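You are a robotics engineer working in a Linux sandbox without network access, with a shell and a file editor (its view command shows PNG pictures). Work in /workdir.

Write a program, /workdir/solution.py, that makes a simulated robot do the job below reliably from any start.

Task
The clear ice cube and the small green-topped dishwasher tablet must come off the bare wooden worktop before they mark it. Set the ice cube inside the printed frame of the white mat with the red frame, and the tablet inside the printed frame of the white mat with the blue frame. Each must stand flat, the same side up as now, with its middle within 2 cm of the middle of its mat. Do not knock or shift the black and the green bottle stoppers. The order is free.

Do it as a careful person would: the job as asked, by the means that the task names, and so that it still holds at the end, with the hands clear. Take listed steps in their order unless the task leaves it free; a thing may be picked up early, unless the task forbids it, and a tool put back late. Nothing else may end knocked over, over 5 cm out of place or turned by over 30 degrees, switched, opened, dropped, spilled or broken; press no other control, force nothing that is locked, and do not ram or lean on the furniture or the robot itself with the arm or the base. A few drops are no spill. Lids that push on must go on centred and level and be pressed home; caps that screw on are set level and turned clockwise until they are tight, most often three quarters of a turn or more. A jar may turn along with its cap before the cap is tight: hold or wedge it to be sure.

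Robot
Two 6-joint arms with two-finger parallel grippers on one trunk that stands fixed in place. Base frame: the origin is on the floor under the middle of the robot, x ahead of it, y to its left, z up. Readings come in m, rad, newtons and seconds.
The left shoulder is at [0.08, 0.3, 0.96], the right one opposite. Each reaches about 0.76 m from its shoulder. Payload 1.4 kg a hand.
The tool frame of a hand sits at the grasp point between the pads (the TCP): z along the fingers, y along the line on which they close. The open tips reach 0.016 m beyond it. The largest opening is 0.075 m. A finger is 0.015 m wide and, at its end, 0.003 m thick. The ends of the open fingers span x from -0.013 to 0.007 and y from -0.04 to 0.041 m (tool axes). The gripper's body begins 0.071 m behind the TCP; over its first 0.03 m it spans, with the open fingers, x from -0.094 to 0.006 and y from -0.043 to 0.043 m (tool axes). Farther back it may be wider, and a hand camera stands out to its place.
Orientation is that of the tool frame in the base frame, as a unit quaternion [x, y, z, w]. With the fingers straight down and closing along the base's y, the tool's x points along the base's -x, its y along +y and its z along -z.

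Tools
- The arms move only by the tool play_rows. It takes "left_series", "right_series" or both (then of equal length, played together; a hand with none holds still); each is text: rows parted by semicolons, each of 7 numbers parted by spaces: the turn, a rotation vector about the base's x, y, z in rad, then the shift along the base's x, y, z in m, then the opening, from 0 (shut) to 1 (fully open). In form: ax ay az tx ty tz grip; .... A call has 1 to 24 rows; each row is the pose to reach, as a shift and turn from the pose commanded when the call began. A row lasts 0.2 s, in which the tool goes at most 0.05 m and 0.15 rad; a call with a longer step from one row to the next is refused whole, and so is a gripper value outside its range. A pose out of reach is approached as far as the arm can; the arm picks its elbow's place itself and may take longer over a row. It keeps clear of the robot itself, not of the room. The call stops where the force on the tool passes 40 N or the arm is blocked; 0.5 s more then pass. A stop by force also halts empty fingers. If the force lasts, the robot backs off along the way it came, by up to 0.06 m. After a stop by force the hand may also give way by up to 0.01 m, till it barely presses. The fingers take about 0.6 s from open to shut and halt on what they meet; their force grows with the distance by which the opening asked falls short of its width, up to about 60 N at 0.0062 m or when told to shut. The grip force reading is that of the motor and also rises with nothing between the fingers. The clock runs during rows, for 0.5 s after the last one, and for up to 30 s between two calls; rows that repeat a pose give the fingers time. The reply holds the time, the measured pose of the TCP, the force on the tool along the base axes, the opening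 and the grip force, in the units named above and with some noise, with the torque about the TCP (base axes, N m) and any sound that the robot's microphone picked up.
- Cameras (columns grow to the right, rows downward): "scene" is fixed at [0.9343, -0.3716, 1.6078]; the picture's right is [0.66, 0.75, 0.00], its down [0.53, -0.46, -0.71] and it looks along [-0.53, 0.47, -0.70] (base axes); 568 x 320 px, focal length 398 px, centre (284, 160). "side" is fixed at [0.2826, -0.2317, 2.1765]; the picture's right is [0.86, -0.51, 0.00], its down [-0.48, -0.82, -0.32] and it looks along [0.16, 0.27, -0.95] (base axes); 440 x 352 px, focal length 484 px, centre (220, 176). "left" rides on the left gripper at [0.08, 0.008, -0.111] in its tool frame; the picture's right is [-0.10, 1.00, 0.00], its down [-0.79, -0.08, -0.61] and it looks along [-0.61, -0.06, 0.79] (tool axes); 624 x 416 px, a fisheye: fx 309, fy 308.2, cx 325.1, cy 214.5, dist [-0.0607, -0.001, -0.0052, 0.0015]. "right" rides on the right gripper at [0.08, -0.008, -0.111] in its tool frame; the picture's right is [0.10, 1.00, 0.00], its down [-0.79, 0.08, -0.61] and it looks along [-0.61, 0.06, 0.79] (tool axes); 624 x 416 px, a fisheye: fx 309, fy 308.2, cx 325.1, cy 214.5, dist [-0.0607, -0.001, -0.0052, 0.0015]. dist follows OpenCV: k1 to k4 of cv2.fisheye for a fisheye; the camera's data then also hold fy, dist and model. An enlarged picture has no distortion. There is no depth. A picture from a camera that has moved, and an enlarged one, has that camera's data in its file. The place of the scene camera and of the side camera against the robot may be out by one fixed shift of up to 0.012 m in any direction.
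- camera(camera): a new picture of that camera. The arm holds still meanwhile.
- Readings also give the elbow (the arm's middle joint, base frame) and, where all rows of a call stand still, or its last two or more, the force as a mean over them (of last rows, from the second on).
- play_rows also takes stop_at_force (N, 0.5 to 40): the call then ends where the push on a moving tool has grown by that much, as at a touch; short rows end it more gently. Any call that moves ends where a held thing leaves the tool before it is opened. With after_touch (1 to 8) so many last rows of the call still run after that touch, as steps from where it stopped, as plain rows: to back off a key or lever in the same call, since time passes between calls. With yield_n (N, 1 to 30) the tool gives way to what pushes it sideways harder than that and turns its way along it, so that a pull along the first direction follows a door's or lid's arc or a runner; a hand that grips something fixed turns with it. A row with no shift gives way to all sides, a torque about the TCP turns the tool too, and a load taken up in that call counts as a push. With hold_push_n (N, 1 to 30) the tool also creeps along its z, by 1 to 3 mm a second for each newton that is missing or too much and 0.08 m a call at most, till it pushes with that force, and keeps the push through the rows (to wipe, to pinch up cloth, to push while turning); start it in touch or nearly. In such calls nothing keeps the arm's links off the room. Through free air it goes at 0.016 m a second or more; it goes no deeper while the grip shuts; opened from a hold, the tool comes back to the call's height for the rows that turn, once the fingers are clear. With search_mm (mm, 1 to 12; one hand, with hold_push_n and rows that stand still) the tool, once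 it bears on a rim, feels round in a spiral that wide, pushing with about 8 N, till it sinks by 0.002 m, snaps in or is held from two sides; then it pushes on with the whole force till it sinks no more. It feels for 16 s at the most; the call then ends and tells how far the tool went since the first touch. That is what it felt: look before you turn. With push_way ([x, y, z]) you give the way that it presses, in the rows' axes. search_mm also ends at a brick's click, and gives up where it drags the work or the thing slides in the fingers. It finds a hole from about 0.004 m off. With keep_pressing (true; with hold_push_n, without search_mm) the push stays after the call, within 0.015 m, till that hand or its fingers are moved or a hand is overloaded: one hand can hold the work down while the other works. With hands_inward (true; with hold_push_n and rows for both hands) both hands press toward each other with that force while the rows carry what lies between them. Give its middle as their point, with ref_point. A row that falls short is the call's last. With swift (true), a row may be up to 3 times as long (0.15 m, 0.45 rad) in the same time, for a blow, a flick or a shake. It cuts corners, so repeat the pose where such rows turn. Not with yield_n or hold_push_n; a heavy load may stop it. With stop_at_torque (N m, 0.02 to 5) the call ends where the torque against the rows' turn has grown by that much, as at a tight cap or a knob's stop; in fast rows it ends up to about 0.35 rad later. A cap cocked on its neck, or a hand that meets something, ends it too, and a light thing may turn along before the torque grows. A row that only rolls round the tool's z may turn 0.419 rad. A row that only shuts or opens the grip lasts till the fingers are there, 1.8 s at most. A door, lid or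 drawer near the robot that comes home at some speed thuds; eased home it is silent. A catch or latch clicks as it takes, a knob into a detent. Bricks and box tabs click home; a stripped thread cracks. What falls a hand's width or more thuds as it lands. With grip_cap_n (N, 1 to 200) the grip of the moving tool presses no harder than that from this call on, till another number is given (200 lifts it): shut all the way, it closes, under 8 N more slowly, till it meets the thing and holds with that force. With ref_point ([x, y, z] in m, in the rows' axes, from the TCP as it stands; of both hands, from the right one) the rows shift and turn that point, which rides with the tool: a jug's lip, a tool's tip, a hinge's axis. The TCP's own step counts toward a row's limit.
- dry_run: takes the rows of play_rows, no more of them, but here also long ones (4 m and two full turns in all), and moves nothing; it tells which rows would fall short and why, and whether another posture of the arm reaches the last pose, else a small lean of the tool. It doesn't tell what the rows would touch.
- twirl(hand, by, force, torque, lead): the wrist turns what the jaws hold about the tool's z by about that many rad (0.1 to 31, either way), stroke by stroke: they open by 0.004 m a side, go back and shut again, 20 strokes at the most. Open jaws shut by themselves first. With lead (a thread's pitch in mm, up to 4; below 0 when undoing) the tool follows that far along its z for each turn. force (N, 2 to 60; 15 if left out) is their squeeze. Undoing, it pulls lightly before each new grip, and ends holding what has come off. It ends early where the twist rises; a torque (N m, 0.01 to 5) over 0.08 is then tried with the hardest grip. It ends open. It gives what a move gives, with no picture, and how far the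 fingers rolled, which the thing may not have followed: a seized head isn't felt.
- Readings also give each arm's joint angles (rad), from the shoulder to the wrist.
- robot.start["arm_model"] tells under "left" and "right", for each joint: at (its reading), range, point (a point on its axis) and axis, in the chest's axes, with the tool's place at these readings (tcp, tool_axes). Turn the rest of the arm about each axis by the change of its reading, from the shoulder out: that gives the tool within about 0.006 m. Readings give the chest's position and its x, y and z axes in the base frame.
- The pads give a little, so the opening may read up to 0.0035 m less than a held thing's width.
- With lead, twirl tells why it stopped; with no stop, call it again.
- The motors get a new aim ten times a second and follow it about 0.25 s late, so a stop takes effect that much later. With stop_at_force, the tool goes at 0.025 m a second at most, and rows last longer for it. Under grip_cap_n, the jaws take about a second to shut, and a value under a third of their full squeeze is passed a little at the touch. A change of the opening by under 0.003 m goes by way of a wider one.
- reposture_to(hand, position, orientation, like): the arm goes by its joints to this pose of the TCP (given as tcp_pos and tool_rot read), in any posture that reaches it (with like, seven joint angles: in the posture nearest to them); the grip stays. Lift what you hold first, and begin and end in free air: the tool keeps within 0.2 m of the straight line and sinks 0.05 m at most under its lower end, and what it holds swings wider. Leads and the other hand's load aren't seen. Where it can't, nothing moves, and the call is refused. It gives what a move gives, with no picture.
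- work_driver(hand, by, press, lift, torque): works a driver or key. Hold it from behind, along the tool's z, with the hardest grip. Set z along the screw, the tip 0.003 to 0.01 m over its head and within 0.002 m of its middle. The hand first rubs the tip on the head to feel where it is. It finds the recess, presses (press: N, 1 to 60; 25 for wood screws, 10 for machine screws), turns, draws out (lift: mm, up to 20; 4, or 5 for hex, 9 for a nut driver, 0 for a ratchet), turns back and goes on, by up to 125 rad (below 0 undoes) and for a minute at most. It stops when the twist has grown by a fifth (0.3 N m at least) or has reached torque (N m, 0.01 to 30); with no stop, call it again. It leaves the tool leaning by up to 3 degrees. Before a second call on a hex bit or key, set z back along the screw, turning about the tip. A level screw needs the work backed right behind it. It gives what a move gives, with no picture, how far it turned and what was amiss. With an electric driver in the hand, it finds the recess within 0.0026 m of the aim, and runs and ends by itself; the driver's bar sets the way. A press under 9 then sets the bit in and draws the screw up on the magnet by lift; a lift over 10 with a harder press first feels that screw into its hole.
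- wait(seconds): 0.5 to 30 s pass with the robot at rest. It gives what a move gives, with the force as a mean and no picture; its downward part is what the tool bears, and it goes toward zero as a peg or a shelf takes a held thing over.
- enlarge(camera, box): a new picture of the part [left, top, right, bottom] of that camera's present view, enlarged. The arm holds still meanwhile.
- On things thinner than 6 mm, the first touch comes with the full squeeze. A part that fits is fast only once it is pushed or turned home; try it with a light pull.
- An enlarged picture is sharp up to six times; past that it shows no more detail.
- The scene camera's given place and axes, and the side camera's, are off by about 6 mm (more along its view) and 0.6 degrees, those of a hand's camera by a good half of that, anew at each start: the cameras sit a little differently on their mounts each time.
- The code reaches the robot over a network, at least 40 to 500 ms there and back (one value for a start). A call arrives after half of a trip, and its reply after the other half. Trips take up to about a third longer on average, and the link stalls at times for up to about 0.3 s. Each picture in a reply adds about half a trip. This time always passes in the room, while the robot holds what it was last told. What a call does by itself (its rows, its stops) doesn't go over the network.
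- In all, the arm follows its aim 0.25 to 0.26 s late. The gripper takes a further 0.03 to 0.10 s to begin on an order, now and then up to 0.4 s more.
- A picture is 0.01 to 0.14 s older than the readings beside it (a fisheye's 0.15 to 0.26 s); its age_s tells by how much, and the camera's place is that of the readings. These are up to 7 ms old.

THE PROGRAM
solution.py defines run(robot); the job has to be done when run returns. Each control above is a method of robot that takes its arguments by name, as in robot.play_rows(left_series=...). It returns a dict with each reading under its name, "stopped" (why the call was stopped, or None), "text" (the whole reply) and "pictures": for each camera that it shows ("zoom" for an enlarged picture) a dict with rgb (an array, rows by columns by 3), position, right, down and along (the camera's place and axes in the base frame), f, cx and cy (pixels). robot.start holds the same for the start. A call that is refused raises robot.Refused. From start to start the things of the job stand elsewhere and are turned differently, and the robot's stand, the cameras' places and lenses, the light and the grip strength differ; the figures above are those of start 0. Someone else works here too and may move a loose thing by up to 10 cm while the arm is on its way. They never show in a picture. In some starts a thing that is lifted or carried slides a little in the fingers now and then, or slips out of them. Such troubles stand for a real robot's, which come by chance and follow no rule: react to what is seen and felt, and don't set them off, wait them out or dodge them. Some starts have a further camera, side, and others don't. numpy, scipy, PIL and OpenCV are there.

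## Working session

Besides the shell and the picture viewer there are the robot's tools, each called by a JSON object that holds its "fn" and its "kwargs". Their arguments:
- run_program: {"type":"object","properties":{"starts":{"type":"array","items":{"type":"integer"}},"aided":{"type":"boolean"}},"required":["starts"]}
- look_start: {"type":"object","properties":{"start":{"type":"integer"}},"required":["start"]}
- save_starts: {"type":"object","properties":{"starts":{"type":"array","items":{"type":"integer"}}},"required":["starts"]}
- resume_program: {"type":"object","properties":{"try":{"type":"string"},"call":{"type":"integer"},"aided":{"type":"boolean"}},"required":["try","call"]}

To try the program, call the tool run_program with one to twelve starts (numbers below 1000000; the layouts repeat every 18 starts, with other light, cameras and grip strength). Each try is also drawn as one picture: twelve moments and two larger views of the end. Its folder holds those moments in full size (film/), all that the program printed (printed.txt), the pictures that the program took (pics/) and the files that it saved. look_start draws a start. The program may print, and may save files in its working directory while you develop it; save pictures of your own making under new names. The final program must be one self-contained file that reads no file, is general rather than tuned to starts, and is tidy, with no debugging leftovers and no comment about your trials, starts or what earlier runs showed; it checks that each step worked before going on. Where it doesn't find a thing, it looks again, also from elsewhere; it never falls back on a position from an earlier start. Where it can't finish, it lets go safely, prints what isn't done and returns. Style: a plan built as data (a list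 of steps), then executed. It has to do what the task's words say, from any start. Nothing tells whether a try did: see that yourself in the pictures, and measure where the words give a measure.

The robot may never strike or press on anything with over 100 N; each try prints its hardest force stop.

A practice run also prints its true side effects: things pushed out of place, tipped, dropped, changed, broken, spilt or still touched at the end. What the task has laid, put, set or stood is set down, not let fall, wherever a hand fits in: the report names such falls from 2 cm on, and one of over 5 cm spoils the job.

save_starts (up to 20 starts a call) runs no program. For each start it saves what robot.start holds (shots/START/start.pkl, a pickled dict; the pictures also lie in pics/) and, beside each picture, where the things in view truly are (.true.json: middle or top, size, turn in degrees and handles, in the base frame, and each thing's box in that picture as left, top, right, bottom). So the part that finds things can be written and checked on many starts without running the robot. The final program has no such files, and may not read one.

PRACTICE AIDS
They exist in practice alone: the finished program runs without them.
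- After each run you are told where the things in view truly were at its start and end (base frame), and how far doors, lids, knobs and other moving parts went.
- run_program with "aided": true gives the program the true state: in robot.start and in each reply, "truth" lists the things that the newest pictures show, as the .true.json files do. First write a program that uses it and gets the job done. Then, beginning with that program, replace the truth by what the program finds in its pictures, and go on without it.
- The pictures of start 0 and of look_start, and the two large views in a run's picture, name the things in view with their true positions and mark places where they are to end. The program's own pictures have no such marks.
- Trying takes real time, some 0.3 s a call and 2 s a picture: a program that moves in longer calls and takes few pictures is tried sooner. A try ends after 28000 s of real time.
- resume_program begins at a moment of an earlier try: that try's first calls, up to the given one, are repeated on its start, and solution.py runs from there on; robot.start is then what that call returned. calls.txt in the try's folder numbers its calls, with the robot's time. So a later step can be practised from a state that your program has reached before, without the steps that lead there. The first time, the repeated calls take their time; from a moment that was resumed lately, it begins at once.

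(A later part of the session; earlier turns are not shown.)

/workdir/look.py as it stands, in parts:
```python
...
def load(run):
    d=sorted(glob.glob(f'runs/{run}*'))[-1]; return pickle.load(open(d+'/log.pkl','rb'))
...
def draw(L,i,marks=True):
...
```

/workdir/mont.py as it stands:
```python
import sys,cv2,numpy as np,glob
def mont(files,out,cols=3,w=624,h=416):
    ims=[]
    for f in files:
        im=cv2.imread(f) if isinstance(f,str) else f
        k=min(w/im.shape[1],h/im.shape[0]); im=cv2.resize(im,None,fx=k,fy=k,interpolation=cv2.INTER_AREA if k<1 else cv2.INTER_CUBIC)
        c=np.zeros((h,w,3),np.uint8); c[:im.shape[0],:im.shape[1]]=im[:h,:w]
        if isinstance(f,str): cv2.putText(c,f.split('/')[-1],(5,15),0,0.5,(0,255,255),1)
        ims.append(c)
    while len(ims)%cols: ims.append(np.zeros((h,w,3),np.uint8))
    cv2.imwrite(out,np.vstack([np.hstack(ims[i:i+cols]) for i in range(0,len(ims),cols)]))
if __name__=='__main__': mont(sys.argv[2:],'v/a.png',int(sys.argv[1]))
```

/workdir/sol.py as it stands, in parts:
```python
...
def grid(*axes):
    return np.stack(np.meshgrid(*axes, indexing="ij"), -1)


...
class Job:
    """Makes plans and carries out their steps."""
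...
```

```bash
cd /workdir && cut -c1-210 runs/011_start7/dev.txt | grep -v mount
```

```text
survey []
    survey #7: red-t* 0.99 [11.4 3.7]-0; bluet* 0.77 [7.0 4.4]-1; tablt* 0.96 [7.2 4.7]-1; ice e* 0.79 [9.7 4.5]0; stop1* 0.87 [7.1 4.0]; stop2* 0.84 [10.8 2.4]
approach ['left', 'ice cube', '']
      t9 move->[389 301 16] miss [-0.7 -0.5 1.0][-0.1 -0.3 -0.1] F[1 1 -3] w75.4 
      t11 move->[356 301 90] miss [-0.8 0.9 -0.6][0.1 0.0 0.1] F[0 1 -2] w75.4 
      t15 move->[524 177 108] miss [-0.7 -1.1 -0.4][0.2 -0.0 -0.1] F[-4 1 -1] w75.4 
    look e=[2.2 2.7 2.8][0.8 2.6 0.6] #12: tablt 0.89 [7.9 2.5]-1; red-t 1.00 [-4.7 2.3]0; bluet 0.46 [-4.1 3.8]-0; stop1 0.92 [-4.9 3.3]; stop2 0.91 [-4.3 3.1]; ice e 0.90 [-4.3 3.2]-1
      t19 move->[509 177 108] miss [-1.4 -1.0 0.8][0.1 -0.4 0.0] F[8 -1 3] w75.4 
pick_up ['left', 'ice cube', ''] cost 0.18 lean 38 h 23 ah 4 tw 270 op 58
      t22 move->[523 164 67] miss [-0.7 1.6 -2.1][0.3 0.2 0.2] F[0 0 2] w58.0 
    look e=[2.1 3.5 2.6][0.8 2.6 0.7] #16: red-t 0.99 [-4.5 2.7]0; stop1 0.93 [-4.4 3.1]; stop2 0.91 [-4.0 3.2]; ice e 0.99 [-3.9 3.1]-0
      t26 move->[535 152 29] miss [0.6 -0.1 -0.9][-0.1 0.2 0.2] F[1 1 2] w58.0 
    look e=[2.6 4.4 1.5][0.7 2.6 0.7] #19: red-t 0.98 [-3.8 3.1]0; stop1 0.87 [-3.3 2.6]; stop2 0.89 [-3.1 3.5]; ice e 0.99 [-3.5 3.4]-1
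      t29 move->[537 150 23] miss [-0.0 -1.5 0.8][-0.2 0.1 -0.5] F[-4 2 0] w58.0 
      t31 move->[537 150 23] miss [-0.0 0.4 1.7][0.0 -0.4 0.2] F[-5 1 -1] w58.0 
      t32 move->[537 150 23] miss [-0.9 1.0 0.7][0.3 0.2 -0.2] F[3 -0 -1] w58.0 
      t34 move->[537 150 23] miss [0.1 0.8 0.8][-0.0 0.1 0.1] F[1 1 -2] w58.0 
      grip w31.3 f16.8 z27.0 F[2 -0 1]
      t40 move->[533 155 45] miss [1.4 -1.5 5.6][-0.2 -0.9 -0.4] F[-0 0 -2] w31.3 
carry ['left', 'ice cube', '']
    slide #27 [-4.0 -2.0] lift 17 true [5.9 -4.0] tilt 1 z 13 f16.7
    look e=[3.1 1.9 1.9][0.9 2.7 0.9] #27: tablt 0.82 [-2.5 2.5]-1; red-t 0.99 [-3.8 3.3]0; stop2 0.91 [-2.8 3.8]
      t44 move->[540 191 44] miss [1.9 -0.1 -0.0][-0.2 -0.3 -0.1] F[2 -0 -0] w31.3 
    slide #30 [2.0 -1.0] lift 20 true [9.7 -2.0] tilt 1 z 18 f17.1
    look e=[2.8 0.6 2.6][0.7 2.6 1.2] #30: tablt 0.85 [-1.0 3.0]-1; red-t 0.99 [-4.4 1.5]0; stop2 0.92 [-3.1 2.3]
      t47 move->[551 226 44] miss [1.8 0.0 -0.5][-0.3 0.1 0.3] F[1 0 -1] w31.3 
    slide #33 [4.0 -4.5] lift 20 true [9.4 -4.5] tilt 2 z 16 f16.8
    look e=[2.7 1.3 2.7][0.5 2.5 1.6] #33: tablt 0.85 [-2.2 0.7]-1; red-t 0.98 [-3.7 1.6]0; stop1 0.93 [-2.3 -0.1]; stop2 0.91 [-2.2 2.1]
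      t51 move->[559 263 49] miss [-2.6 1.5 -4.6][-0.3 1.0 0.1] F[-3 -0 -0] w31.3 
    slide #36 [0.0 0.0] lift 25 true [5.1 0.5] tilt 3 z 25 f16.3
    look e=[2.4 1.5 2.5][0.4 2.4 1.9] #36: tablt 0.88 [-2.3 0.4]-1; red-t 0.98 [-3.2 1.7]0; stop1 0.93 [-2.1 -0.7]
set_down ['left', 'ice cube', '']
      t54 move->[564 262 39] miss [0.1 0.3 0.8][-0.0 0.0 -0.2] F[0 -0 1] w31.3 
      t56 move->[568 262 29] miss [-1.4 -1.4 -4.3][0.0 0.6 0.0] F[-4 1 1] w31.3 
      t58 move->[568 262 29] miss [-3.2 1.1 -4.1][0.0 1.0 0.0] F[-1 0 3] w31.3 
      grip w57.3 f0.1 z25.9 F[-2 -0 1]
inspect ['left', 'ice cube', '']
      t62 move->[559 262 66] miss [-0.4 -0.7 0.8][-0.1 -0.1 -0.0] F[-0 0 -3] w57.3 
      t64 move->[548 263 90] miss [-0.8 -0.2 -0.3][0.0 0.0 -0.0] F[-5 -0 -4] w57.3 
    look e=[3.0 3.7 2.6][0.1 2.3 1.9] #49: tablt 0.92 [-2.0 -0.6]-1; red-t 0.88 [-3.2 1.8]0; stop1 0.93 [-1.8 -0.7]; stop2 0.89 [-1.5 1.9]; ice e!REJ -0.33 [-4.9 -1.4]-1; ice c MISSED
SETBACK the ice cube is not seen where it was set down
approach ['right', 'tablet', '']
park ['left']
      t73 move->[310 300 110] miss [-0.5 -3.1 -3.6][-0.1 0.5 -0.4] F[3 -1 2] w57.3 
      t76 move->[387 -298 14] miss [0.5 -0.1 1.6][0.0 -0.2 0.1] F[0 -0 -2] w75.0 
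      t78 move->[351 -298 90] miss [-0.1 -1.2 -1.7][-0.0 0.1 -0.1] F[0 0 -1] w75.0 
      t82 move->[552 -88 105] miss [-4.6 2.2 -1.0][-0.4 0.2 0.0] F[4 0 2] w75.0 
    look e=[-1.5 3.9 -2.1][1.7 0.1 -2.7] #54: tablt 0.97 [-1.7 -0.0]-1; red-t 0.75 [-2.9 1.5]0; stop1 0.98 [-1.1 -0.3]
      t86 move->[553 -89 105] miss [-1.7 -0.1 0.4][0.1 0.0 0.2] F[5 2 2] w75.0 
pick_up ['right', 'tablet', ''] cost 0.30 lean 40 h 20 ah 4 tw 0 op 53
      t88 move->[565 -66 48] miss [1.6 -1.1 -12.0][-0.7 1.1 -0.2] F[1 -0 1] w53.2 
      t90 move->[565 -66 48] miss [-0.5 1.8 -3.1][0.1 0.4 0.5] F[-3 -2 0] w53.2 
    look e=[-1.6 7.4 -2.4][1.7 0.1 -2.7] #58: tablt 0.96 [-1.4 -0.4]-1; stop1 0.98 [-1.3 -0.6]; stop2 0.88 [-0.9 1.9]
      t93 move->[570 -58 26] miss [-0.0 0.3 6.0][0.3 -0.8 -0.2] F[-6 -2 -1] w53.2 
      t95 move->[570 -58 26] miss [1.0 -0.6 5.2][0.1 -0.3 -0.2] F[4 0 0] w53.2 
      t96 move->[570 -58 26] miss [0.2 1.9 -3.7][0.0 -0.2 0.1] F[-0 1 -2] w53.2 
    look e=[-1.0 7.1 -1.2][1.6 0.1 -2.7] #62: tablt 0.96 [-1.4 -0.6]-1; stop1 0.97 [-1.2 -0.8]
      t99 move->[571 -56 20] miss [-1.2 -2.2 -4.4][-0.4 0.7 -0.1] F[-1 -0 2] w53.2 
      t101 move->[571 -56 20] miss [0.5 1.7 3.4][0.1 -0.4 0.0] F[1 0 2] w53.2 
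      t102 move->[571 -56 20] miss [1.7 -0.9 3.0][0.2 -0.6 0.1] F[-6 -3 -2] w53.2 
      t104 move->[571 -56 20] miss [-0.6 0.8 2.4][0.0 0.0 0.0] F[5 2 2] w53.2 
      grip w26.8 f16.8 z18.3 F[5 1 1]
      t110 move->[568 -64 36] miss [-1.6 -1.6 -1.0][0.1 -0.0 0.2] F[4 2 -0] w26.8 
carry ['right', 'tablet', '']
    slide #69 [0.0 0.0] lift 20 true [1.6 -0.7] tilt 0 z 19 f17.2
    look e=[-0.9 7.5 -1.6][1.6 0.2 -2.7] #69: stop1 0.98 [-1.1 -0.9]
      t114 move->[577 -111 38] miss [0.7 2.2 -0.3][0.2 -0.3 0.0] F[5 1 0] w26.1 
    slide #71 [0.0 -12.0] lift 20 true [0.2 -10.3] tilt 5 z 10 f16.9
SETBACK the tablet has slid to the fingertips
put_aside ['right']
      t116 move->[576 -113 28] miss [0.9 -0.7 -2.3][-0.0 0.0 0.1] F[7 1 2] w26.1 
      grip w53.0 f0.0 z30.0 F[5 2 1]
      t120 move->[568 -119 70] miss [-2.8 -0.6 4.0][-0.0 0.2 0.3] F[-1 -0 -1] w53.0 
      t122 move->[563 -126 90] miss [0.3 -0.9 -1.4][0.0 0.0 -0.0] F[0 0 -2] w53.0 
    look e=[-0.8 5.9 -1.5][1.4 -0.3 -2.7] #76: tablt 0.98 [-1.7 -0.1]0; bluet 0.99 [-1.0 -1.3]-0; stop1 0.97 [-0.9 -0.4]
approach ['right', 'tablet', '']
      t125 move->[548 -140 105] miss [1.0 -1.0 -0.7][0.3 0.1 -0.4] F[0 1 -2] w75.1 
    look e=[-0.8 5.5 -1.6][1.4 -0.3 -2.6] #78: tablt 0.98 [-0.3 -0.3]0; red-t 0.54 [-2.5 2.0]0; bluet 0.99 [-0.9 -1.0]-0; stop1 0.98 [-1.0 -0.4]
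      t128 move->[548 -140 105] miss [-2.4 1.0 -6.3][-0.1 1.0 0.1] F[4 1 2] w75.1 
pick_up ['right', 'tablet', ''] cost 0.14 lean 38 h 20 ah 4 tw 0 op 53
      t131 move->[567 -122 48] miss [1.9 1.1 3.1][-0.3 -0.9 0.2] F[-2 -1 1] w53.1 
    look e=[0.3 3.5 -2.5][1.5 -0.5 -2.7] #81: tablt 0.97 [-0.1 -0.1]0; bluet 0.99 [-0.3 -1.3]-0; stop1 0.97 [-0.6 -0.3]
      t133 move->[574 -115 26] miss [2.4 0.6 5.7][0.3 -1.3 -0.4] F[-6 -1 -1] w53.1 
      t135 move->[574 -115 26] miss [-3.7 -1.5 -2.7][-0.1 1.1 0.3] F[5 0 1] w53.1 
      t137 move->[574 -115 26] miss [-2.3 0.8 -2.8][-0.2 0.4 0.0] F[-4 -0 0] w53.1 
    look e=[-0.2 5.5 -2.6][1.5 -0.5 -2.7] #85: tablt 0.96 [-0.1 -0.5]0; bluet 0.99 [-0.3 -1.5]-0; stop1 0.95 [-0.4 -0.4]
      t140 move->[576 -114 20] miss [1.9 -1.7 -1.2][0.2 -0.0 -0.4] F[-0 -2 2] w53.1 
      t141 move->[576 -114 20] miss [1.5 0.7 2.1][-0.0 -0.3 0.1] F[-4 -1 0] w53.1 
      t143 move->[576 -114 20] miss [0.4 0.2 -1.3][-0.0 -0.2 0.1] F[-7 -1 -2] w53.1 
      grip w26.9 f16.4 z20.7 F[-1 -0 -0]
      t150 move->[572 -119 39] miss [1.0 0.8 2.8][0.4 -0.5 -0.2] F[-2 1 -2] w26.0 
carry ['right', 'tablet', '']
    slide #91 [0.0 -8.5] lift 15 true [0.2 -8.5] tilt 6 z 6 f16.3
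SETBACK the tablet has slid to the fingertips
put_aside ['right']
      t153 move->[571 -120 28] miss [-1.3 1.0 -4.4][-0.1 0.5 -0.0] F[6 3 2] w26.0 
      t154 move->[571 -120 28] miss [-0.7 -1.8 -3.3][-0.2 0.6 0.3] F[1 0 2] w26.0 
      grip w52.9 f0.2 z30.1 F[0 -1 2]
      t159 move->[564 -125 70] miss [0.2 -0.1 7.1][0.3 -0.6 -0.0] F[-7 -2 -5] w52.9 
      t161 move->[555 -134 90] miss [-1.2 0.2 -1.8][0.0 -0.0 0.0] F[-1 -0 -2] w52.9 
    look e=[-0.6 5.6 -1.4][1.5 -0.5 -2.7] #97: tablt 0.98 [-1.2 0.3]1; red-t 0.55 [-2.4 2.2]0; bluet 0.99 [-0.3 -0.9]-0; stop1 0.98 [-0.5 0.2]
approach ['right', 'tablet', '']
      t164 move->[545 -148 105] miss [0.0 2.3 1.3][0.0 -0.0 0.0] F[2 1 1] w75.2 
    look e=[-0.5 5.6 -1.3][1.5 -0.5 -2.7] #99: tablt 0.98 [-0.8 -0.3]1; red-t 0.54 [-2.4 2.2]0; bluet 0.99 [-0.5 -0.8]-0; stop1 0.97 [-0.6 0.2]
      t167 move->[545 -148 105] miss [-0.6 -1.0 -0.7][-0.1 0.4 -0.0] F[-4 -1 -2] w75.2 
pick_up ['right', 'tablet', ''] cost 0.16 lean 38 h 20 ah 4 tw 0 op 53
      t170 move->[563 -130 48] miss [-1.1 -1.4 -4.5][-0.1 -0.0 -0.2] F[1 -0 2] w52.8 
      t171 move->[563 -130 48] miss [0.0 1.4 2.5][0.0 -0.3 0.4] F[6 1 2] w52.8 
    look e=[-0.1 5.3 -1.4][1.5 -0.5 -2.7] #103: tablt 0.97 [-0.8 -0.2]1; bluet 0.99 [-0.4 -0.9]-0; stop1 0.98 [-0.4 0.2]
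      t174 move->[570 -123 26] miss [1.9 -2.0 -3.6][0.1 0.3 -0.2] F[0 0 3] w52.8 
      t176 move->[570 -123 26] miss [-2.8 1.6 0.2][-0.3 0.1 0.0] F[-6 -1 -2] w52.8 
    look e=[-0.5 6.1 -1.7][1.5 -0.5 -2.7] #106: tablt 0.97 [-0.9 -0.3]1; bluet 0.99 [-0.3 -1.0]-0; stop1 0.97 [-0.3 0.2]
      t178 move->[572 -121 20] miss [0.5 -0.8 -0.4][0.0 -0.1 -0.0] F[-1 -1 1] w52.8 
      grip w27.0 f16.7 z16.9 F[2 -0 2]
      t184 move->[565 -125 35] miss [0.4 0.8 0.7][0.3 -0.3 -0.1] F[0 0 -2] w27.0 
carry ['right', 'tablet', '']
    slide #110 None lift 14 true [2.0 3.3] tilt 0 z 17 f17.0
    look e=[-0.4 6.2 -1.2][1.5 -0.5 -2.8] #110: bluet 0.99 [-0.2 -1.0]-0
      t187 move->[579 -167 41] miss [-0.6 0.1 0.7][0.0 0.1 0.1] F[8 1 0] w27.0 
    slide #112 [0.0 4.0] lift 19 true [0.0 4.7] tilt 1 z 24 f17.0
    look e=[-0.2 5.2 -1.6][1.4 -0.5 -2.8] #112: bluet 0.99 [0.8 -1.5]-0
      t190 move->[594 -208 37] miss [1.4 2.2 -3.3][0.3 -0.0 -0.4] F[-4 0 -2] w27.0 
    slide #114 [0.0 0.0] lift 23 true [-0.2 0.7] tilt 1 z 24 f16.8
    look e=[-0.2 3.1 -2.5][0.9 -1.0 -2.5] #114: bluet 0.99 [1.3 -1.9]-0; stop1 0.92 [1.2 -0.4]
set_down ['right', 'tablet', '']
      t193 move->[599 -207 27] miss [1.0 -2.2 -8.2][-0.2 0.9 0.2] F[-3 -0 0] w27.0 
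      t195 move->[599 -207 27] miss [-0.3 0.7 2.2][0.0 -0.4 -0.0] F[-8 -0 -2] w27.0 
      t197 move->[603 -207 17] miss [-0.1 -0.9 -1.8][0.1 0.1 0.1] F[-1 -0 2] w27.0 
      grip w52.7 f0.1 z18.1 F[-1 -1 1]
inspect ['right', 'tablet', '']
      t201 move->[594 -207 58] miss [0.9 0.2 3.2][0.1 0.0 0.1] F[-0 -1 -2] w52.6 
      t203 move->[577 -210 90] miss [-1.2 0.6 -1.4][-0.1 0.2 -0.0] F[-1 1 -2] w52.6 
    look e=[0.4 0.5 -2.9][0.8 -1.2 -2.3] #121: tablt 0.94 [3.3 0.5]0; bluet 0.94 [1.4 -3.0]-0; stop1 0.97 [0.9 -0.4]
park ['right']
      t207 move->[310 -300 110] miss [-2.5 3.9 -3.8][-0.1 0.2 0.5] F[2 1 1] w52.6 
review ['ice cube']
review ['tablet']
END t=206.8 calls=126 cpu=12
```

```bash
cd /workdir && cut -c1-190 runs/011_start1/dev.txt | grep -v "mount" | head -90 | grep -E "slide|SETB|^[a-z]|grip|MISS"; grep -n "move->\[4.. 5" runs/011_start1/dev.txt | head -3 | cut -c1-150
```

```text
survey []
approach ['right', 'ice cube', '']
pick_up ['right', 'ice cube', ''] cost 0.01 lean 36 h 23 ah 4 tw 0 op 58
      grip w31.4 f18.9 z23.4 F[-3 -1 0]
carry ['right', 'ice cube', '']
    slide #21 [0.0 0.5] lift 14 true [3.8 -0.7] tilt 1 z 13 f19.4
    slide #25 [0.0 0.0] lift 19 true [2.3 0.5] tilt 0 z 20 f19.6
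    slide #28 [0.0 0.5] lift 21 true [2.7 -1.0] tilt 0 z 20 f19.2
    slide #31 [8.0 1.5] lift 20 true [2.3 -0.9] tilt 0 z 19 f19.5
    slide #34 [4.0 -2.0] lift 20 true [-5.5 -2.7] tilt 0 z 17 f19.0
set_down ['right', 'ice cube', '']
      grip w57.7 f0.2 z25.5 F[-4 -5 -2]
inspect ['right', 'ice cube', '']
approach ['right', 'tablet', '']
pick_up ['right', 'tablet', ''] cost 0.27 lean 38 h 20 ah 4 tw 0 op 53
      grip w26.5 f20.0 z16.6 F[1 -1 1]
carry ['right', 'tablet', '']
    slide #54 [0.0 4.0] lift 18 true [2.3 3.5] tilt 0 z 21 f18.8
    slide #56 [0.0 0.0] lift 19 true [2.1 -1.3] tilt 0 z 18 f19.5
    slide #58 [0.0 0.0] lift 20 true [1.6 -0.3] tilt 1 z 20 f19.5
    slide #60 [0.0 0.0] lift 22 true [2.4 -1.1] tilt 1 z 21 f19.1
    slide #62 [0.0 0.0] lift 20 true [1.5 -1.3] tilt 1 z 19 f19.6
set_down ['right', 'tablet', '']
      grip w52.6 f0.1 z18.2 F[2 0 3]
inspect ['right', 'tablet', '']
park ['right']
review ['ice cube']
    look e=[-1.4 -2.2 -9.8][-3.4 4.9 0.2] #79: red-t 0.96 [-4.5 3.2]1; ice e!REJ 0.41 [2.2 13.2]-9; ice c MISSED; red-t 0.49 [-0.2 2.0]0; stop1 0.75 [1.7 2.4]; ice c MISSED
    look e=[-3.4 -4.2 -10.5][-3.3 5.3 0.1] #87: red-t 0.56 [0.7 3.0]0; stop1 0.73 [2.1 2.4]; ice c MISSED
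    look e=[-5.8 -2.6 -7.0][-3.4 5.3 -0.0] #95: tablt!REJ 0.19 [4.0 2.0]2; table MISSED; red-t 0.48 [2.3 0.9]0; stop1 0.62 [2.6 -1.0]; ice c MISSED
    look e=[-8.5 -8.2 -3.1][-2.8 5.4 0.2] #103: red-t 0.60 [6.3 -1.1]-0; bluet!REJ -0.08 [4.1 -5.4]-0; blue- MISSED; ice c MISSED
    look e=[-10.6 -3.7 -3.4][-2.8 5.7 0.2] #111: red-t 0.58 [7.6 -1.9]-0; bluet!REJ 0.37 [4.9 -6.5]-1; blue- MISSED; stop1 0.87 [6.8 -4.6]; ice c MISSED
SETBACK the hand's camera doesn't show the ice cube
survey []
99:      t124 move->[404 59 160] miss [-1.0 -0.8 -5.0][0.0 0.7 -0.8] F[-5 4 -5] w74.8 
106:      t134 move->[404 541 160] miss [0.8 0.6 -5.5][-0.2 1.1 -0.4] F[-4 -3 -3] w74.8 
127:      t170 move->[404 59 160] miss [-6.3 -1.9 -1.7][0.4 0.6 -0.6] F[-4 4 -4] w74.8 
```

```bash
cd /workdir && grep -A3 "^inspect" runs/011_start1/dev.txt runs/011_start4/dev.txt | grep look | cut -c1-230; python3 - <<'E'
from look import *
for run in ('011_start7','011_start1','011_start4'):
    L=load(run); print(run,[(i+1,c[0][0],c[1].get('camera','')[:2]) for i,c in enumerate(L['calls'][:125]) if c[0]!='play_rows' and 36<i<125 and (i<52 or 70<i<82 or run[-1]=='7' and i>120)])
E
```

```text
runs/011_start1/dev.txt-    look e=[4.6 -4.4 5.6][0.2 2.7 -2.5] #43: red-t 0.91 [-4.6 0.3]0; ice e 0.56 [3.4 9.3]-9
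runs/011_start1/dev.txt-    look e=[1.7 -5.4 6.0][-0.9 2.1 -2.9] #68: tablt 0.94 [1.4 4.9]2; bluet 0.95 [-2.1 1.5]0; stop1 0.91 [-1.6 4.0]; stop2 0.98 [-0.4 4.0]
runs/011_start4/dev.txt-    look e=[0.6 2.5 0.6][0.3 1.4 -0.1] #50: tablt 0.95 [1.4 -5.2]-1; red-t 0.51 [-1.9 -7.7]-0; bluet 0.74 [1.9 -5.4]1; stop1 0.97 [2.8 -1.4]; ice e 0.56 [1.0 2.6]-1
011_start7 [(43, 'c', 'le'), (44, 'e', 'le'), (45, 'e', 'le'), (46, 'c', 'sc'), (47, 'e', 'sc'), (48, 'e', 'sc'), (49, 'e', 'sc'), (76, 'c', 'ri'), (78, 'c', 'ri'), (81, 'c', 'ri'), (123, 'c', 'sc'), (124, 'e', 'sc'), (125, 'c', 'sc')]
011_start1 [(42, 'c', 'ri'), (43, 'e', 'ri'), (45, 'c', 'ri'), (48, 'c', 'ri'), (50, 'c', 'ri'), (73, 'c', 'le'), (74, 'e', 'le'), (75, 'e', 'le'), (76, 'c', 'sc'), (77, 'e', 'sc'), (78, 'e', 'sc'), (79, 'e', 'sc'), (81, 'c', 'le'), (82, 'e', 'le')]
011_start4 [(39, 'c', 'le'), (40, 'e', 'le'), (42, 'c', 'le'), (43, 'e', 'le'), (49, 'c', 'le'), (50, 'e', 'le'), (72, 'c', 'ri'), (74, 'c', 'ri'), (76, 'c', 'ri'), (82, 'c', 'ri')]
```

```bash
cd /workdir && python3 - <<'E'
from look import *
ims=[]
for run,cs in (('011_start7',(-43,-44,-124)),('011_start1',(-43,73,-74)),('011_start4',(49,-50,-40))):
    L=load(run); ims+=[draw(L,abs(c)-1,c>0) for c in cs]
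mont(ims,'v/a.png',3,600,420)
E
```

```text
(no output)
```

View /workdir/v/a.png

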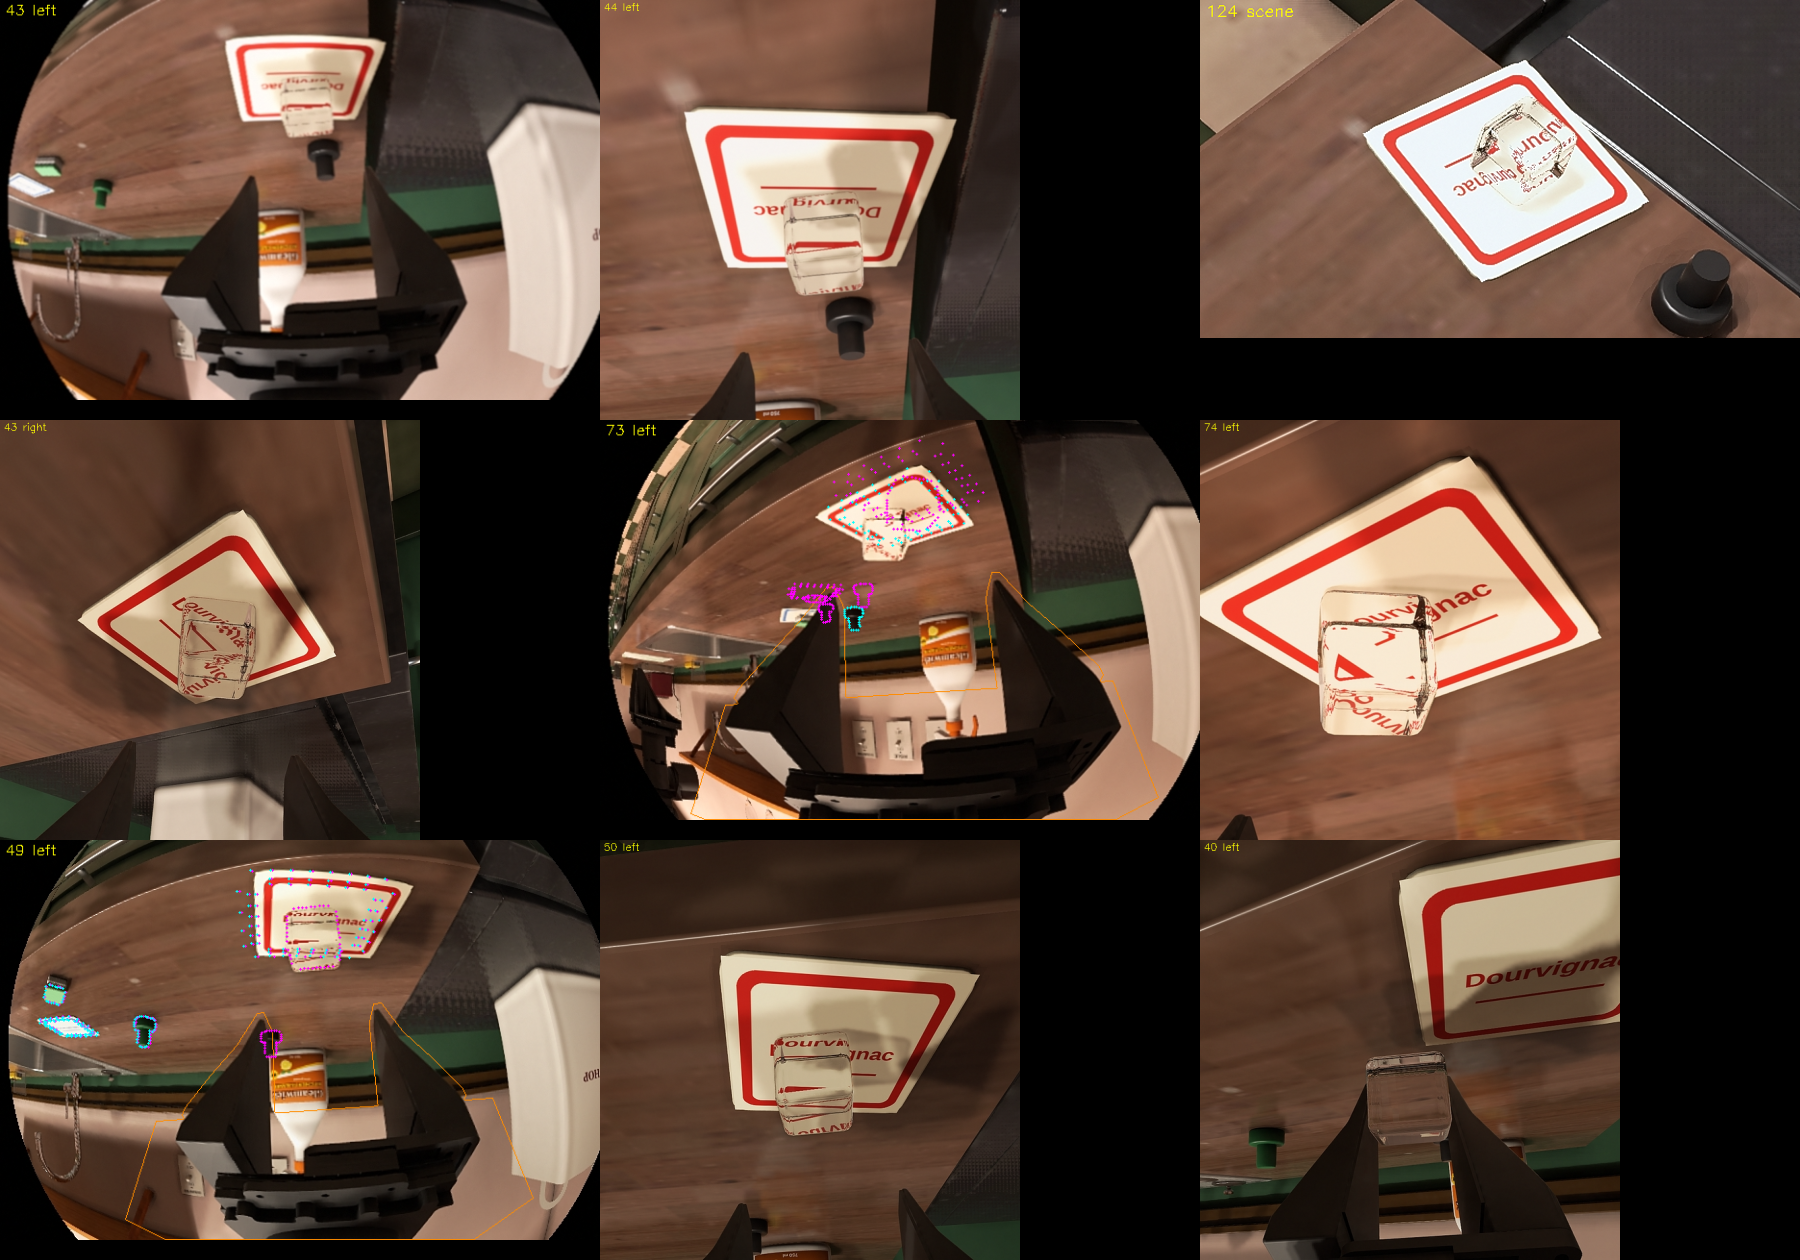

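```bash
cd /workdir && head -50 runs/011_start4/dev.txt | grep -E "look|slide|survey|grip|^[a-z]" | cut -c1-200; grep -E "look|slide" runs/011_start1/dev.txt | head -14 | cut -c1-200
```

```text
survey []
    survey #4: red-t* 0.98 [-14.6 -22.5]-0; bluet* 0.85 [-12.1 -25.9]1; tablt* 0.97 [-15.0 -25.0]-1; stop1* 0.57 [-8.7 -13.5]; ice e* 0.91 [-13.6 -22.6]-2; stop2* 0.61 [-12.2 -19.7]
approach ['left', 'ice cube', '']
    look e=[-3.5 -0.1 -3.6][0.9 2.0 -0.9] #12: tablt 0.97 [-7.2 -13.8]-1; bluet 0.91 [-4.3 -12.0]1; stop1 0.98 [0.7 -8.1]; stop2!REJ 0.08 [-3.5 -14.7]; stopp MISSED; ice e!REJ -0.11 [-3.7 -16.2]-2; ic
    look e=[-1.9 -2.2 -2.2][0.9 1.9 -0.9] #16: tablt 0.95 [-1.9 -15.2]1; bluet 0.73 [-1.1 -13.0]1; stop1 0.98 [0.1 -6.0]; stop2!REJ 0.02 [-4.2 -12.8]; stopp MISSED; ice c MISSED; ice e* 0.68 [-1.3 -3.
pick_up ['left', 'ice cube', ''] cost 0.22 lean 38 h 23 ah 4 tw 270 op 58
    look e=[-0.2 0.7 -2.2][0.6 1.8 -0.8] #20: tablt 0.96 [-3.1 -11.9]0; bluet 0.62 [-1.7 -10.7]1; stop1 0.98 [-0.4 -5.5]; stop2 0.91 [0.6 -0.5]; ice e 0.56 [-0.1 -3.1]-0
    look e=[0.8 1.5 -1.3][0.3 1.7 -0.7] #26: tablt 0.94 [-1.1 -9.0]0; stop1!REJ 0.51 [1.1 -3.7]; stopp MISSED; stop2 0.95 [1.8 0.4]; ice e!REJ 0.18 [0.4 -2.1]0; ice c MISSED
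      grip w31.6 f16.4 z21.9 F[-5 1 0]
carry ['left', 'ice cube', '']
    slide #34 [-4.0 2.0] lift 14 true [-2.0 -0.8] tilt 1 z 13 f16.6
    look e=[0.4 -1.2 0.3][0.4 1.8 -0.7] #34: tablt 0.94 [-0.6 -8.6]0; stop2 0.94 [2.4 0.4]
    slide #37 [-2.0 0.5] lift 22 true [1.4 -1.1] tilt 0 z 21 f16.9
    look e=[0.8 2.3 -0.2][0.4 1.6 -0.5] #37: tablt 0.93 [-0.8 -7.1]0; red-t 0.60 [-3.2 -9.5]-0; stop2 0.90 [4.7 2.4]
    slide #40 [0.0 0.5] lift 20 true [1.3 -1.2] tilt 1 z 19 f16.9
    look e=[0.4 2.0 0.6][0.5 1.5 -0.2] #40: tablt 0.93 [1.1 -4.5]-0; red-t 0.64 [-1.9 -8.1]-0; stop1 0.97 [3.1 -1.8]
    slide #43 [0.0 -4.0] lift 21 true [1.0 -0.3] tilt 0 z 21 f15.9
    look e=[0.6 1.3 0.4][0.4 1.5 -0.0] #43: tablt 0.93 [0.5 -4.5]-1; red-t 0.57 [-2.1 -7.7]-0; stop1 0.97 [2.8 -1.5]
set_down ['left', 'ice cube', '']
      grip w57.4 f0.0 z24.1 F[1 -0 2]
inspect ['left', 'ice cube', '']
    look e=[0.6 2.5 0.6][0.3 1.4 -0.1] #50: tablt 0.95 [1.4 -5.2]-1; red-t 0.51 [-1.9 -7.7]-0; bluet 0.74 [1.9 -5.4]1; stop1 0.97 [2.8 -1.4]; ice e 0.56 [1.0 2.6]-1
approach ['right', 'tablet', '']
park ['left']
    look e=[2.3 -3.8 2.6][0.1 2.3 -2.2] #9: red-t 0.99 [1.5 -0.6]-1; bluet 0.99 [-3.3 -1.8]-0; stop2 0.97 [-3.6 -1.8]; ice e 1.00 [-3.3 -0.9]0
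    look e=[3.3 -5.5 3.1][0.2 2.3 -2.4] #13: red-t 0.98 [-3.3 -1.2]0; bluet 0.99 [-3.3 -1.8]0; stop1 0.89 [-2.8 -2.0]; stop2 0.97 [-2.6 -1.8]; ice e 1.00 [-3.5 -1.8]0
    look e=[3.4 -6.0 3.1][0.1 2.3 -2.4] #16: bluet 0.97 [-2.9 -1.8]0; stop2 0.80 [-2.3 -2.0]; ice e 0.99 [-3.4 -1.8]0
    slide #21 [0.0 0.5] lift 14 true [3.8 -0.7] tilt 1 z 13 f19.4
    look e=[3.3 -5.6 4.4][0.1 2.4 -2.4] #21: red-t 0.87 [-3.1 -1.0]0; bluet 0.98 [-2.6 -1.6]0; stop1 0.93 [-2.1 -1.5]; stop2 0.81 [-1.7 -1.7]
    slide #25 [0.0 0.0] lift 19 true [2.3 0.5] tilt 0 z 20 f19.6
    look e=[3.2 -5.1 3.9][0.2 2.4 -2.4] #25: red-t 0.96 [-3.4 -0.4]0; bluet 0.99 [-2.7 -1.2]0; stop1 0.93 [-2.4 -0.7]; stop2 0.80 [-2.1 -1.2]
    slide #28 [0.0 0.5] lift 21 true [2.7 -1.0] tilt 0 z 20 f19.2
    look e=[3.9 -5.3 4.3][0.2 2.5 -2.5] #28: red-t 0.98 [-4.6 0.6]0; bluet 0.99 [-3.2 -0.8]0; stop1 0.91 [-2.7 -0.4]
    slide #31 [8.0 1.5] lift 20 true [2.3 -0.9] tilt 0 z 19 f19.5
    look e=[4.2 -4.6 4.4][0.2 2.5 -2.5] #31: red-t 0.93 [-4.6 0.8]0; stop1 0.91 [-3.1 -0.0]
    slide #34 [4.0 -2.0] lift 20 true [-5.5 -2.7] tilt 0 z 17 f19.0
    look e=[4.6 -5.2 4.9][0.3 2.6 -2.5] #34: red-t 1.00 [-4.6 0.5]0
    look e=[4.6 -4.4 5.6][0.2 2.7 -2.5] #43: red-t 0.91 [-4.6 0.3]0; ice e 0.56 [3.4 9.3]-9
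```

```bash
cd /workdir && cat > t_fric2.py <<'E'
from look import *
import matplotlib; matplotlib.use('Agg'); import matplotlib.pyplot as plt
class R: pass
D=[]
for run in sys.argv[1:]:
    L=load(run); r=R(); r.start=L['start']; j=Job(r)
    for n,k,rep in L['calls']:
        if n!='play_rows': continue
        side='left' if 'left_series' in k else 'right'; arm=j.arms[side]
        rows=np.array([x.split() for x in k[side+'_series'].split(';')],float)[:,:6]
        p0=arm.read_pose; P=arm.joint_play; arm.readings=rep; p1=arm.read_pose; P=(P+arm.joint_play)/2
        got=np.r_[Rotation.from_matrix(p1.frame@p0.frame.T).as_rotvec(),p1.tcp-p0.tcp]
        if np.linalg.norm(got[3:])>0.06 or np.abs(rows).max()==0 or len(rows)>=24: continue
        Pi=np.linalg.pinv(P); D.append((Pi@rows[0],Pi@(rows[-1]-rows[0]),Pi@got,np.full(7,len(rows))))
D=np.array(D); print(D.shape)
fig,ax=plt.subplots(2,3,figsize=(16,9))
for a,jn in zip(ax.ravel(),(0,1,3,4,5,6)):
    tu,want,got=D[:,0,jn],D[:,1,jn],D[:,2,jn]; s=np.sign(want)
    a.scatter(np.abs(want),(got-want)*s,c=np.abs(tu),cmap='jet',s=12,vmin=0,vmax=2); a.set_xscale('log'); a.set_xlim(0.05,40); a.set_ylim(-3,3); a.grid(); a.set_title(f'j{jn}')
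plt.tight_layout(); plt.savefig('v/a.png',dpi=80)
E
python3 t_fric2.py 011_start1 011_start4 011_start7
```

```text
Traceback (most recent call last):
  File "/workdir/t_fric2.py", line 2, in <module>
    import matplotlib; matplotlib.use('Agg'); import matplotlib.pyplot as plt
    ^^^^^^^^^^^^^^^^^
ModuleNotFoundError: No module named 'matplotlib'
```

```bash
cd /workdir && python3 - <<'E'
s=open('t_fric2.py').read()
s=s.replace("import matplotlib; matplotlib.use('Agg'); import matplotlib.pyplot as plt\n","")
s=s[:s.index('fig,ax')]+'''
for jn in (0,1,3,4,5,6):
    tu,want,got=D[:,0,jn],D[:,1,jn],D[:,2,jn]; s=np.sign(want); e=(got-want)*s; line=f'j{jn} '
    for rev in (0,1):
        line+=' REV' if rev else ' same'
        for lo,hi in ((0,.25),(.25,.7),(.7,1.5),(1.5,4),(4,99)):
            m=(np.abs(want)>=lo)&(np.abs(want)<hi)&((np.abs(tu)>1)==rev)
            line+=f' [{m.sum():2d} {e[m].mean():+.1f}~{e[m].std():.1f}]' if m.sum()>1 else ' [           ]'
    print(line)
'''
open('t_fric2.py','w').write(s)
E
python3 t_fric2.py 011_start1 011_start4 011_start7;python3 t_fric2.py 011_start7; python3 - <<'E'
import json,glob
for k in range(18):
    seen={}
    for f in glob.glob(f'/workdir/shots/{k}/pics/*.true.json'):
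        T=json.load(open(f)); T=T if isinstance(T,list) else T.get('things',T)
        for t in T:
            if not any(w in t['name'] for w in ('mat','stopper','ice','tablet','drawer')): seen[t['name']]=[round(x,2) for x in t.get('centre',t.get('top'))[:2]]+[round(x,2) for x in t.get('size',[])]
    print(k,seen)
E
```

```text
(134, 4, 7)
j0  same [34 -0.1~0.3] [ 9 +0.3~0.5] [ 4 -0.5~0.3] [11 -0.3~0.5] [28 -0.0~0.6] REV [           ] [14 +0.8~0.2] [11 +0.6~0.4] [12 +0.4~0.6] [11 -0.1~1.4]
j1  same [10 -0.1~0.3] [12 -0.1~0.5] [10 -0.3~0.8] [25 -0.2~0.6] [32 -0.0~0.6] REV [           ] [ 9 -0.1~0.5] [ 9 -0.1~0.6] [16 -0.3~1.0] [11 -0.2~0.6]
j3  same [ 6 -0.7~1.3] [ 3 +2.2~0.4] [10 +0.3~1.1] [15 +0.4~1.1] [38 +0.4~1.5] REV [           ] [ 5 +0.4~1.2] [10 +0.3~1.2] [17 +0.6~1.7] [30 -0.9~1.9]
j4  same [ 4 +0.6~1.2] [ 3 +1.6~0.7] [ 4 +0.3~1.4] [10 -0.1~1.2] [52 +0.3~1.6] REV [           ] [ 3 +0.3~0.4] [ 9 +0.9~1.1] [ 9 +0.2~2.0] [40 -0.8~1.8]
j5  same [30 -0.0~0.4] [11 +0.1~0.6] [12 +0.0~0.9] [14 +0.0~0.9] [13 -0.1~0.9] REV [           ] [16 +0.4~0.7] [15 +0.3~0.7] [ 8 +0.1~1.0] [12 -0.6~1.4]
j6  same [29 -0.0~0.5] [ 6 -0.3~0.2] [11 -0.0~0.7] [14 -0.1~0.8] [19 -0.1~1.0] REV [           ] [18 +0.7~0.5] [13 +0.5~0.4] [ 8 +0.2~0.7] [14 -0.1~0.9]
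(61, 4, 7)
j0  same [13 -0.1~0.3] [ 3 +0.7~0.1] [ 2 -0.3~0.1] [ 7 -0.4~0.4] [11 +0.1~0.6] REV [           ] [ 9 +0.7~0.2] [ 6 +0.6~0.4] [ 9 +0.4~0.5] [           ]
j1  same [ 5 -0.3~0.3] [ 9 +0.1~0.4] [ 4 -0.5~1.1] [15 -0.3~0.8] [10 +0.1~0.7] REV [           ] [ 5 -0.3~0.3] [ 3 +0.0~0.2] [ 7 -0.6~0.4] [ 3 -0.3~0.6]
j3  same [ 3 -1.8~0.5] [           ] [ 6 -0.0~1.3] [ 6 -0.0~0.8] [11 +0.7~1.1] REV [           ] [ 3 +0.7~1.4] [ 6 +0.1~1.4] [11 +0.7~1.7] [14 -1.0~2.1]
j4  same [ 3 +1.1~1.0] [           ] [ 2 -0.5~1.3] [ 5 -0.2~1.5] [20 +0.2~1.8] REV [           ] [           ] [ 5 +1.1~1.1] [ 6 +0.8~1.8] [18 -0.6~2.0]
j5  same [15 -0.1~0.5] [ 6 +0.2~0.5] [ 8 +0.1~0.8] [ 4 -0.0~0.9] [ 6 +0.1~0.6] REV [           ] [ 8 +0.3~0.5] [ 7 -0.0~0.5] [ 4 -0.6~0.5] [ 3 +0.5~0.3]
j6  same [13 -0.0~0.5] [ 2 -0.1~0.1] [ 7 -0.0~0.8] [ 6 +0.0~0.9] [ 9 -0.3~1.0] REV [           ] [ 8 +0.7~0.5] [ 9 +0.4~0.4] [ 3 -0.4~0.4] [ 4 +0.0~0.5]
0 {}
1 {'paper bag': [0.57, 0.58]}
2 {}
3 {}
4 {}
5 {}
6 {}
7 {}
8 {}
9 {}
10 {'paper bag': [0.67, 0.48], 'bottle cooler door': [0.43, 0.48]}
11 {}
12 {}
13 {'paper bag': [0.57, 0.58]}
14 {}
15 {}
16 {}
17 {}
```

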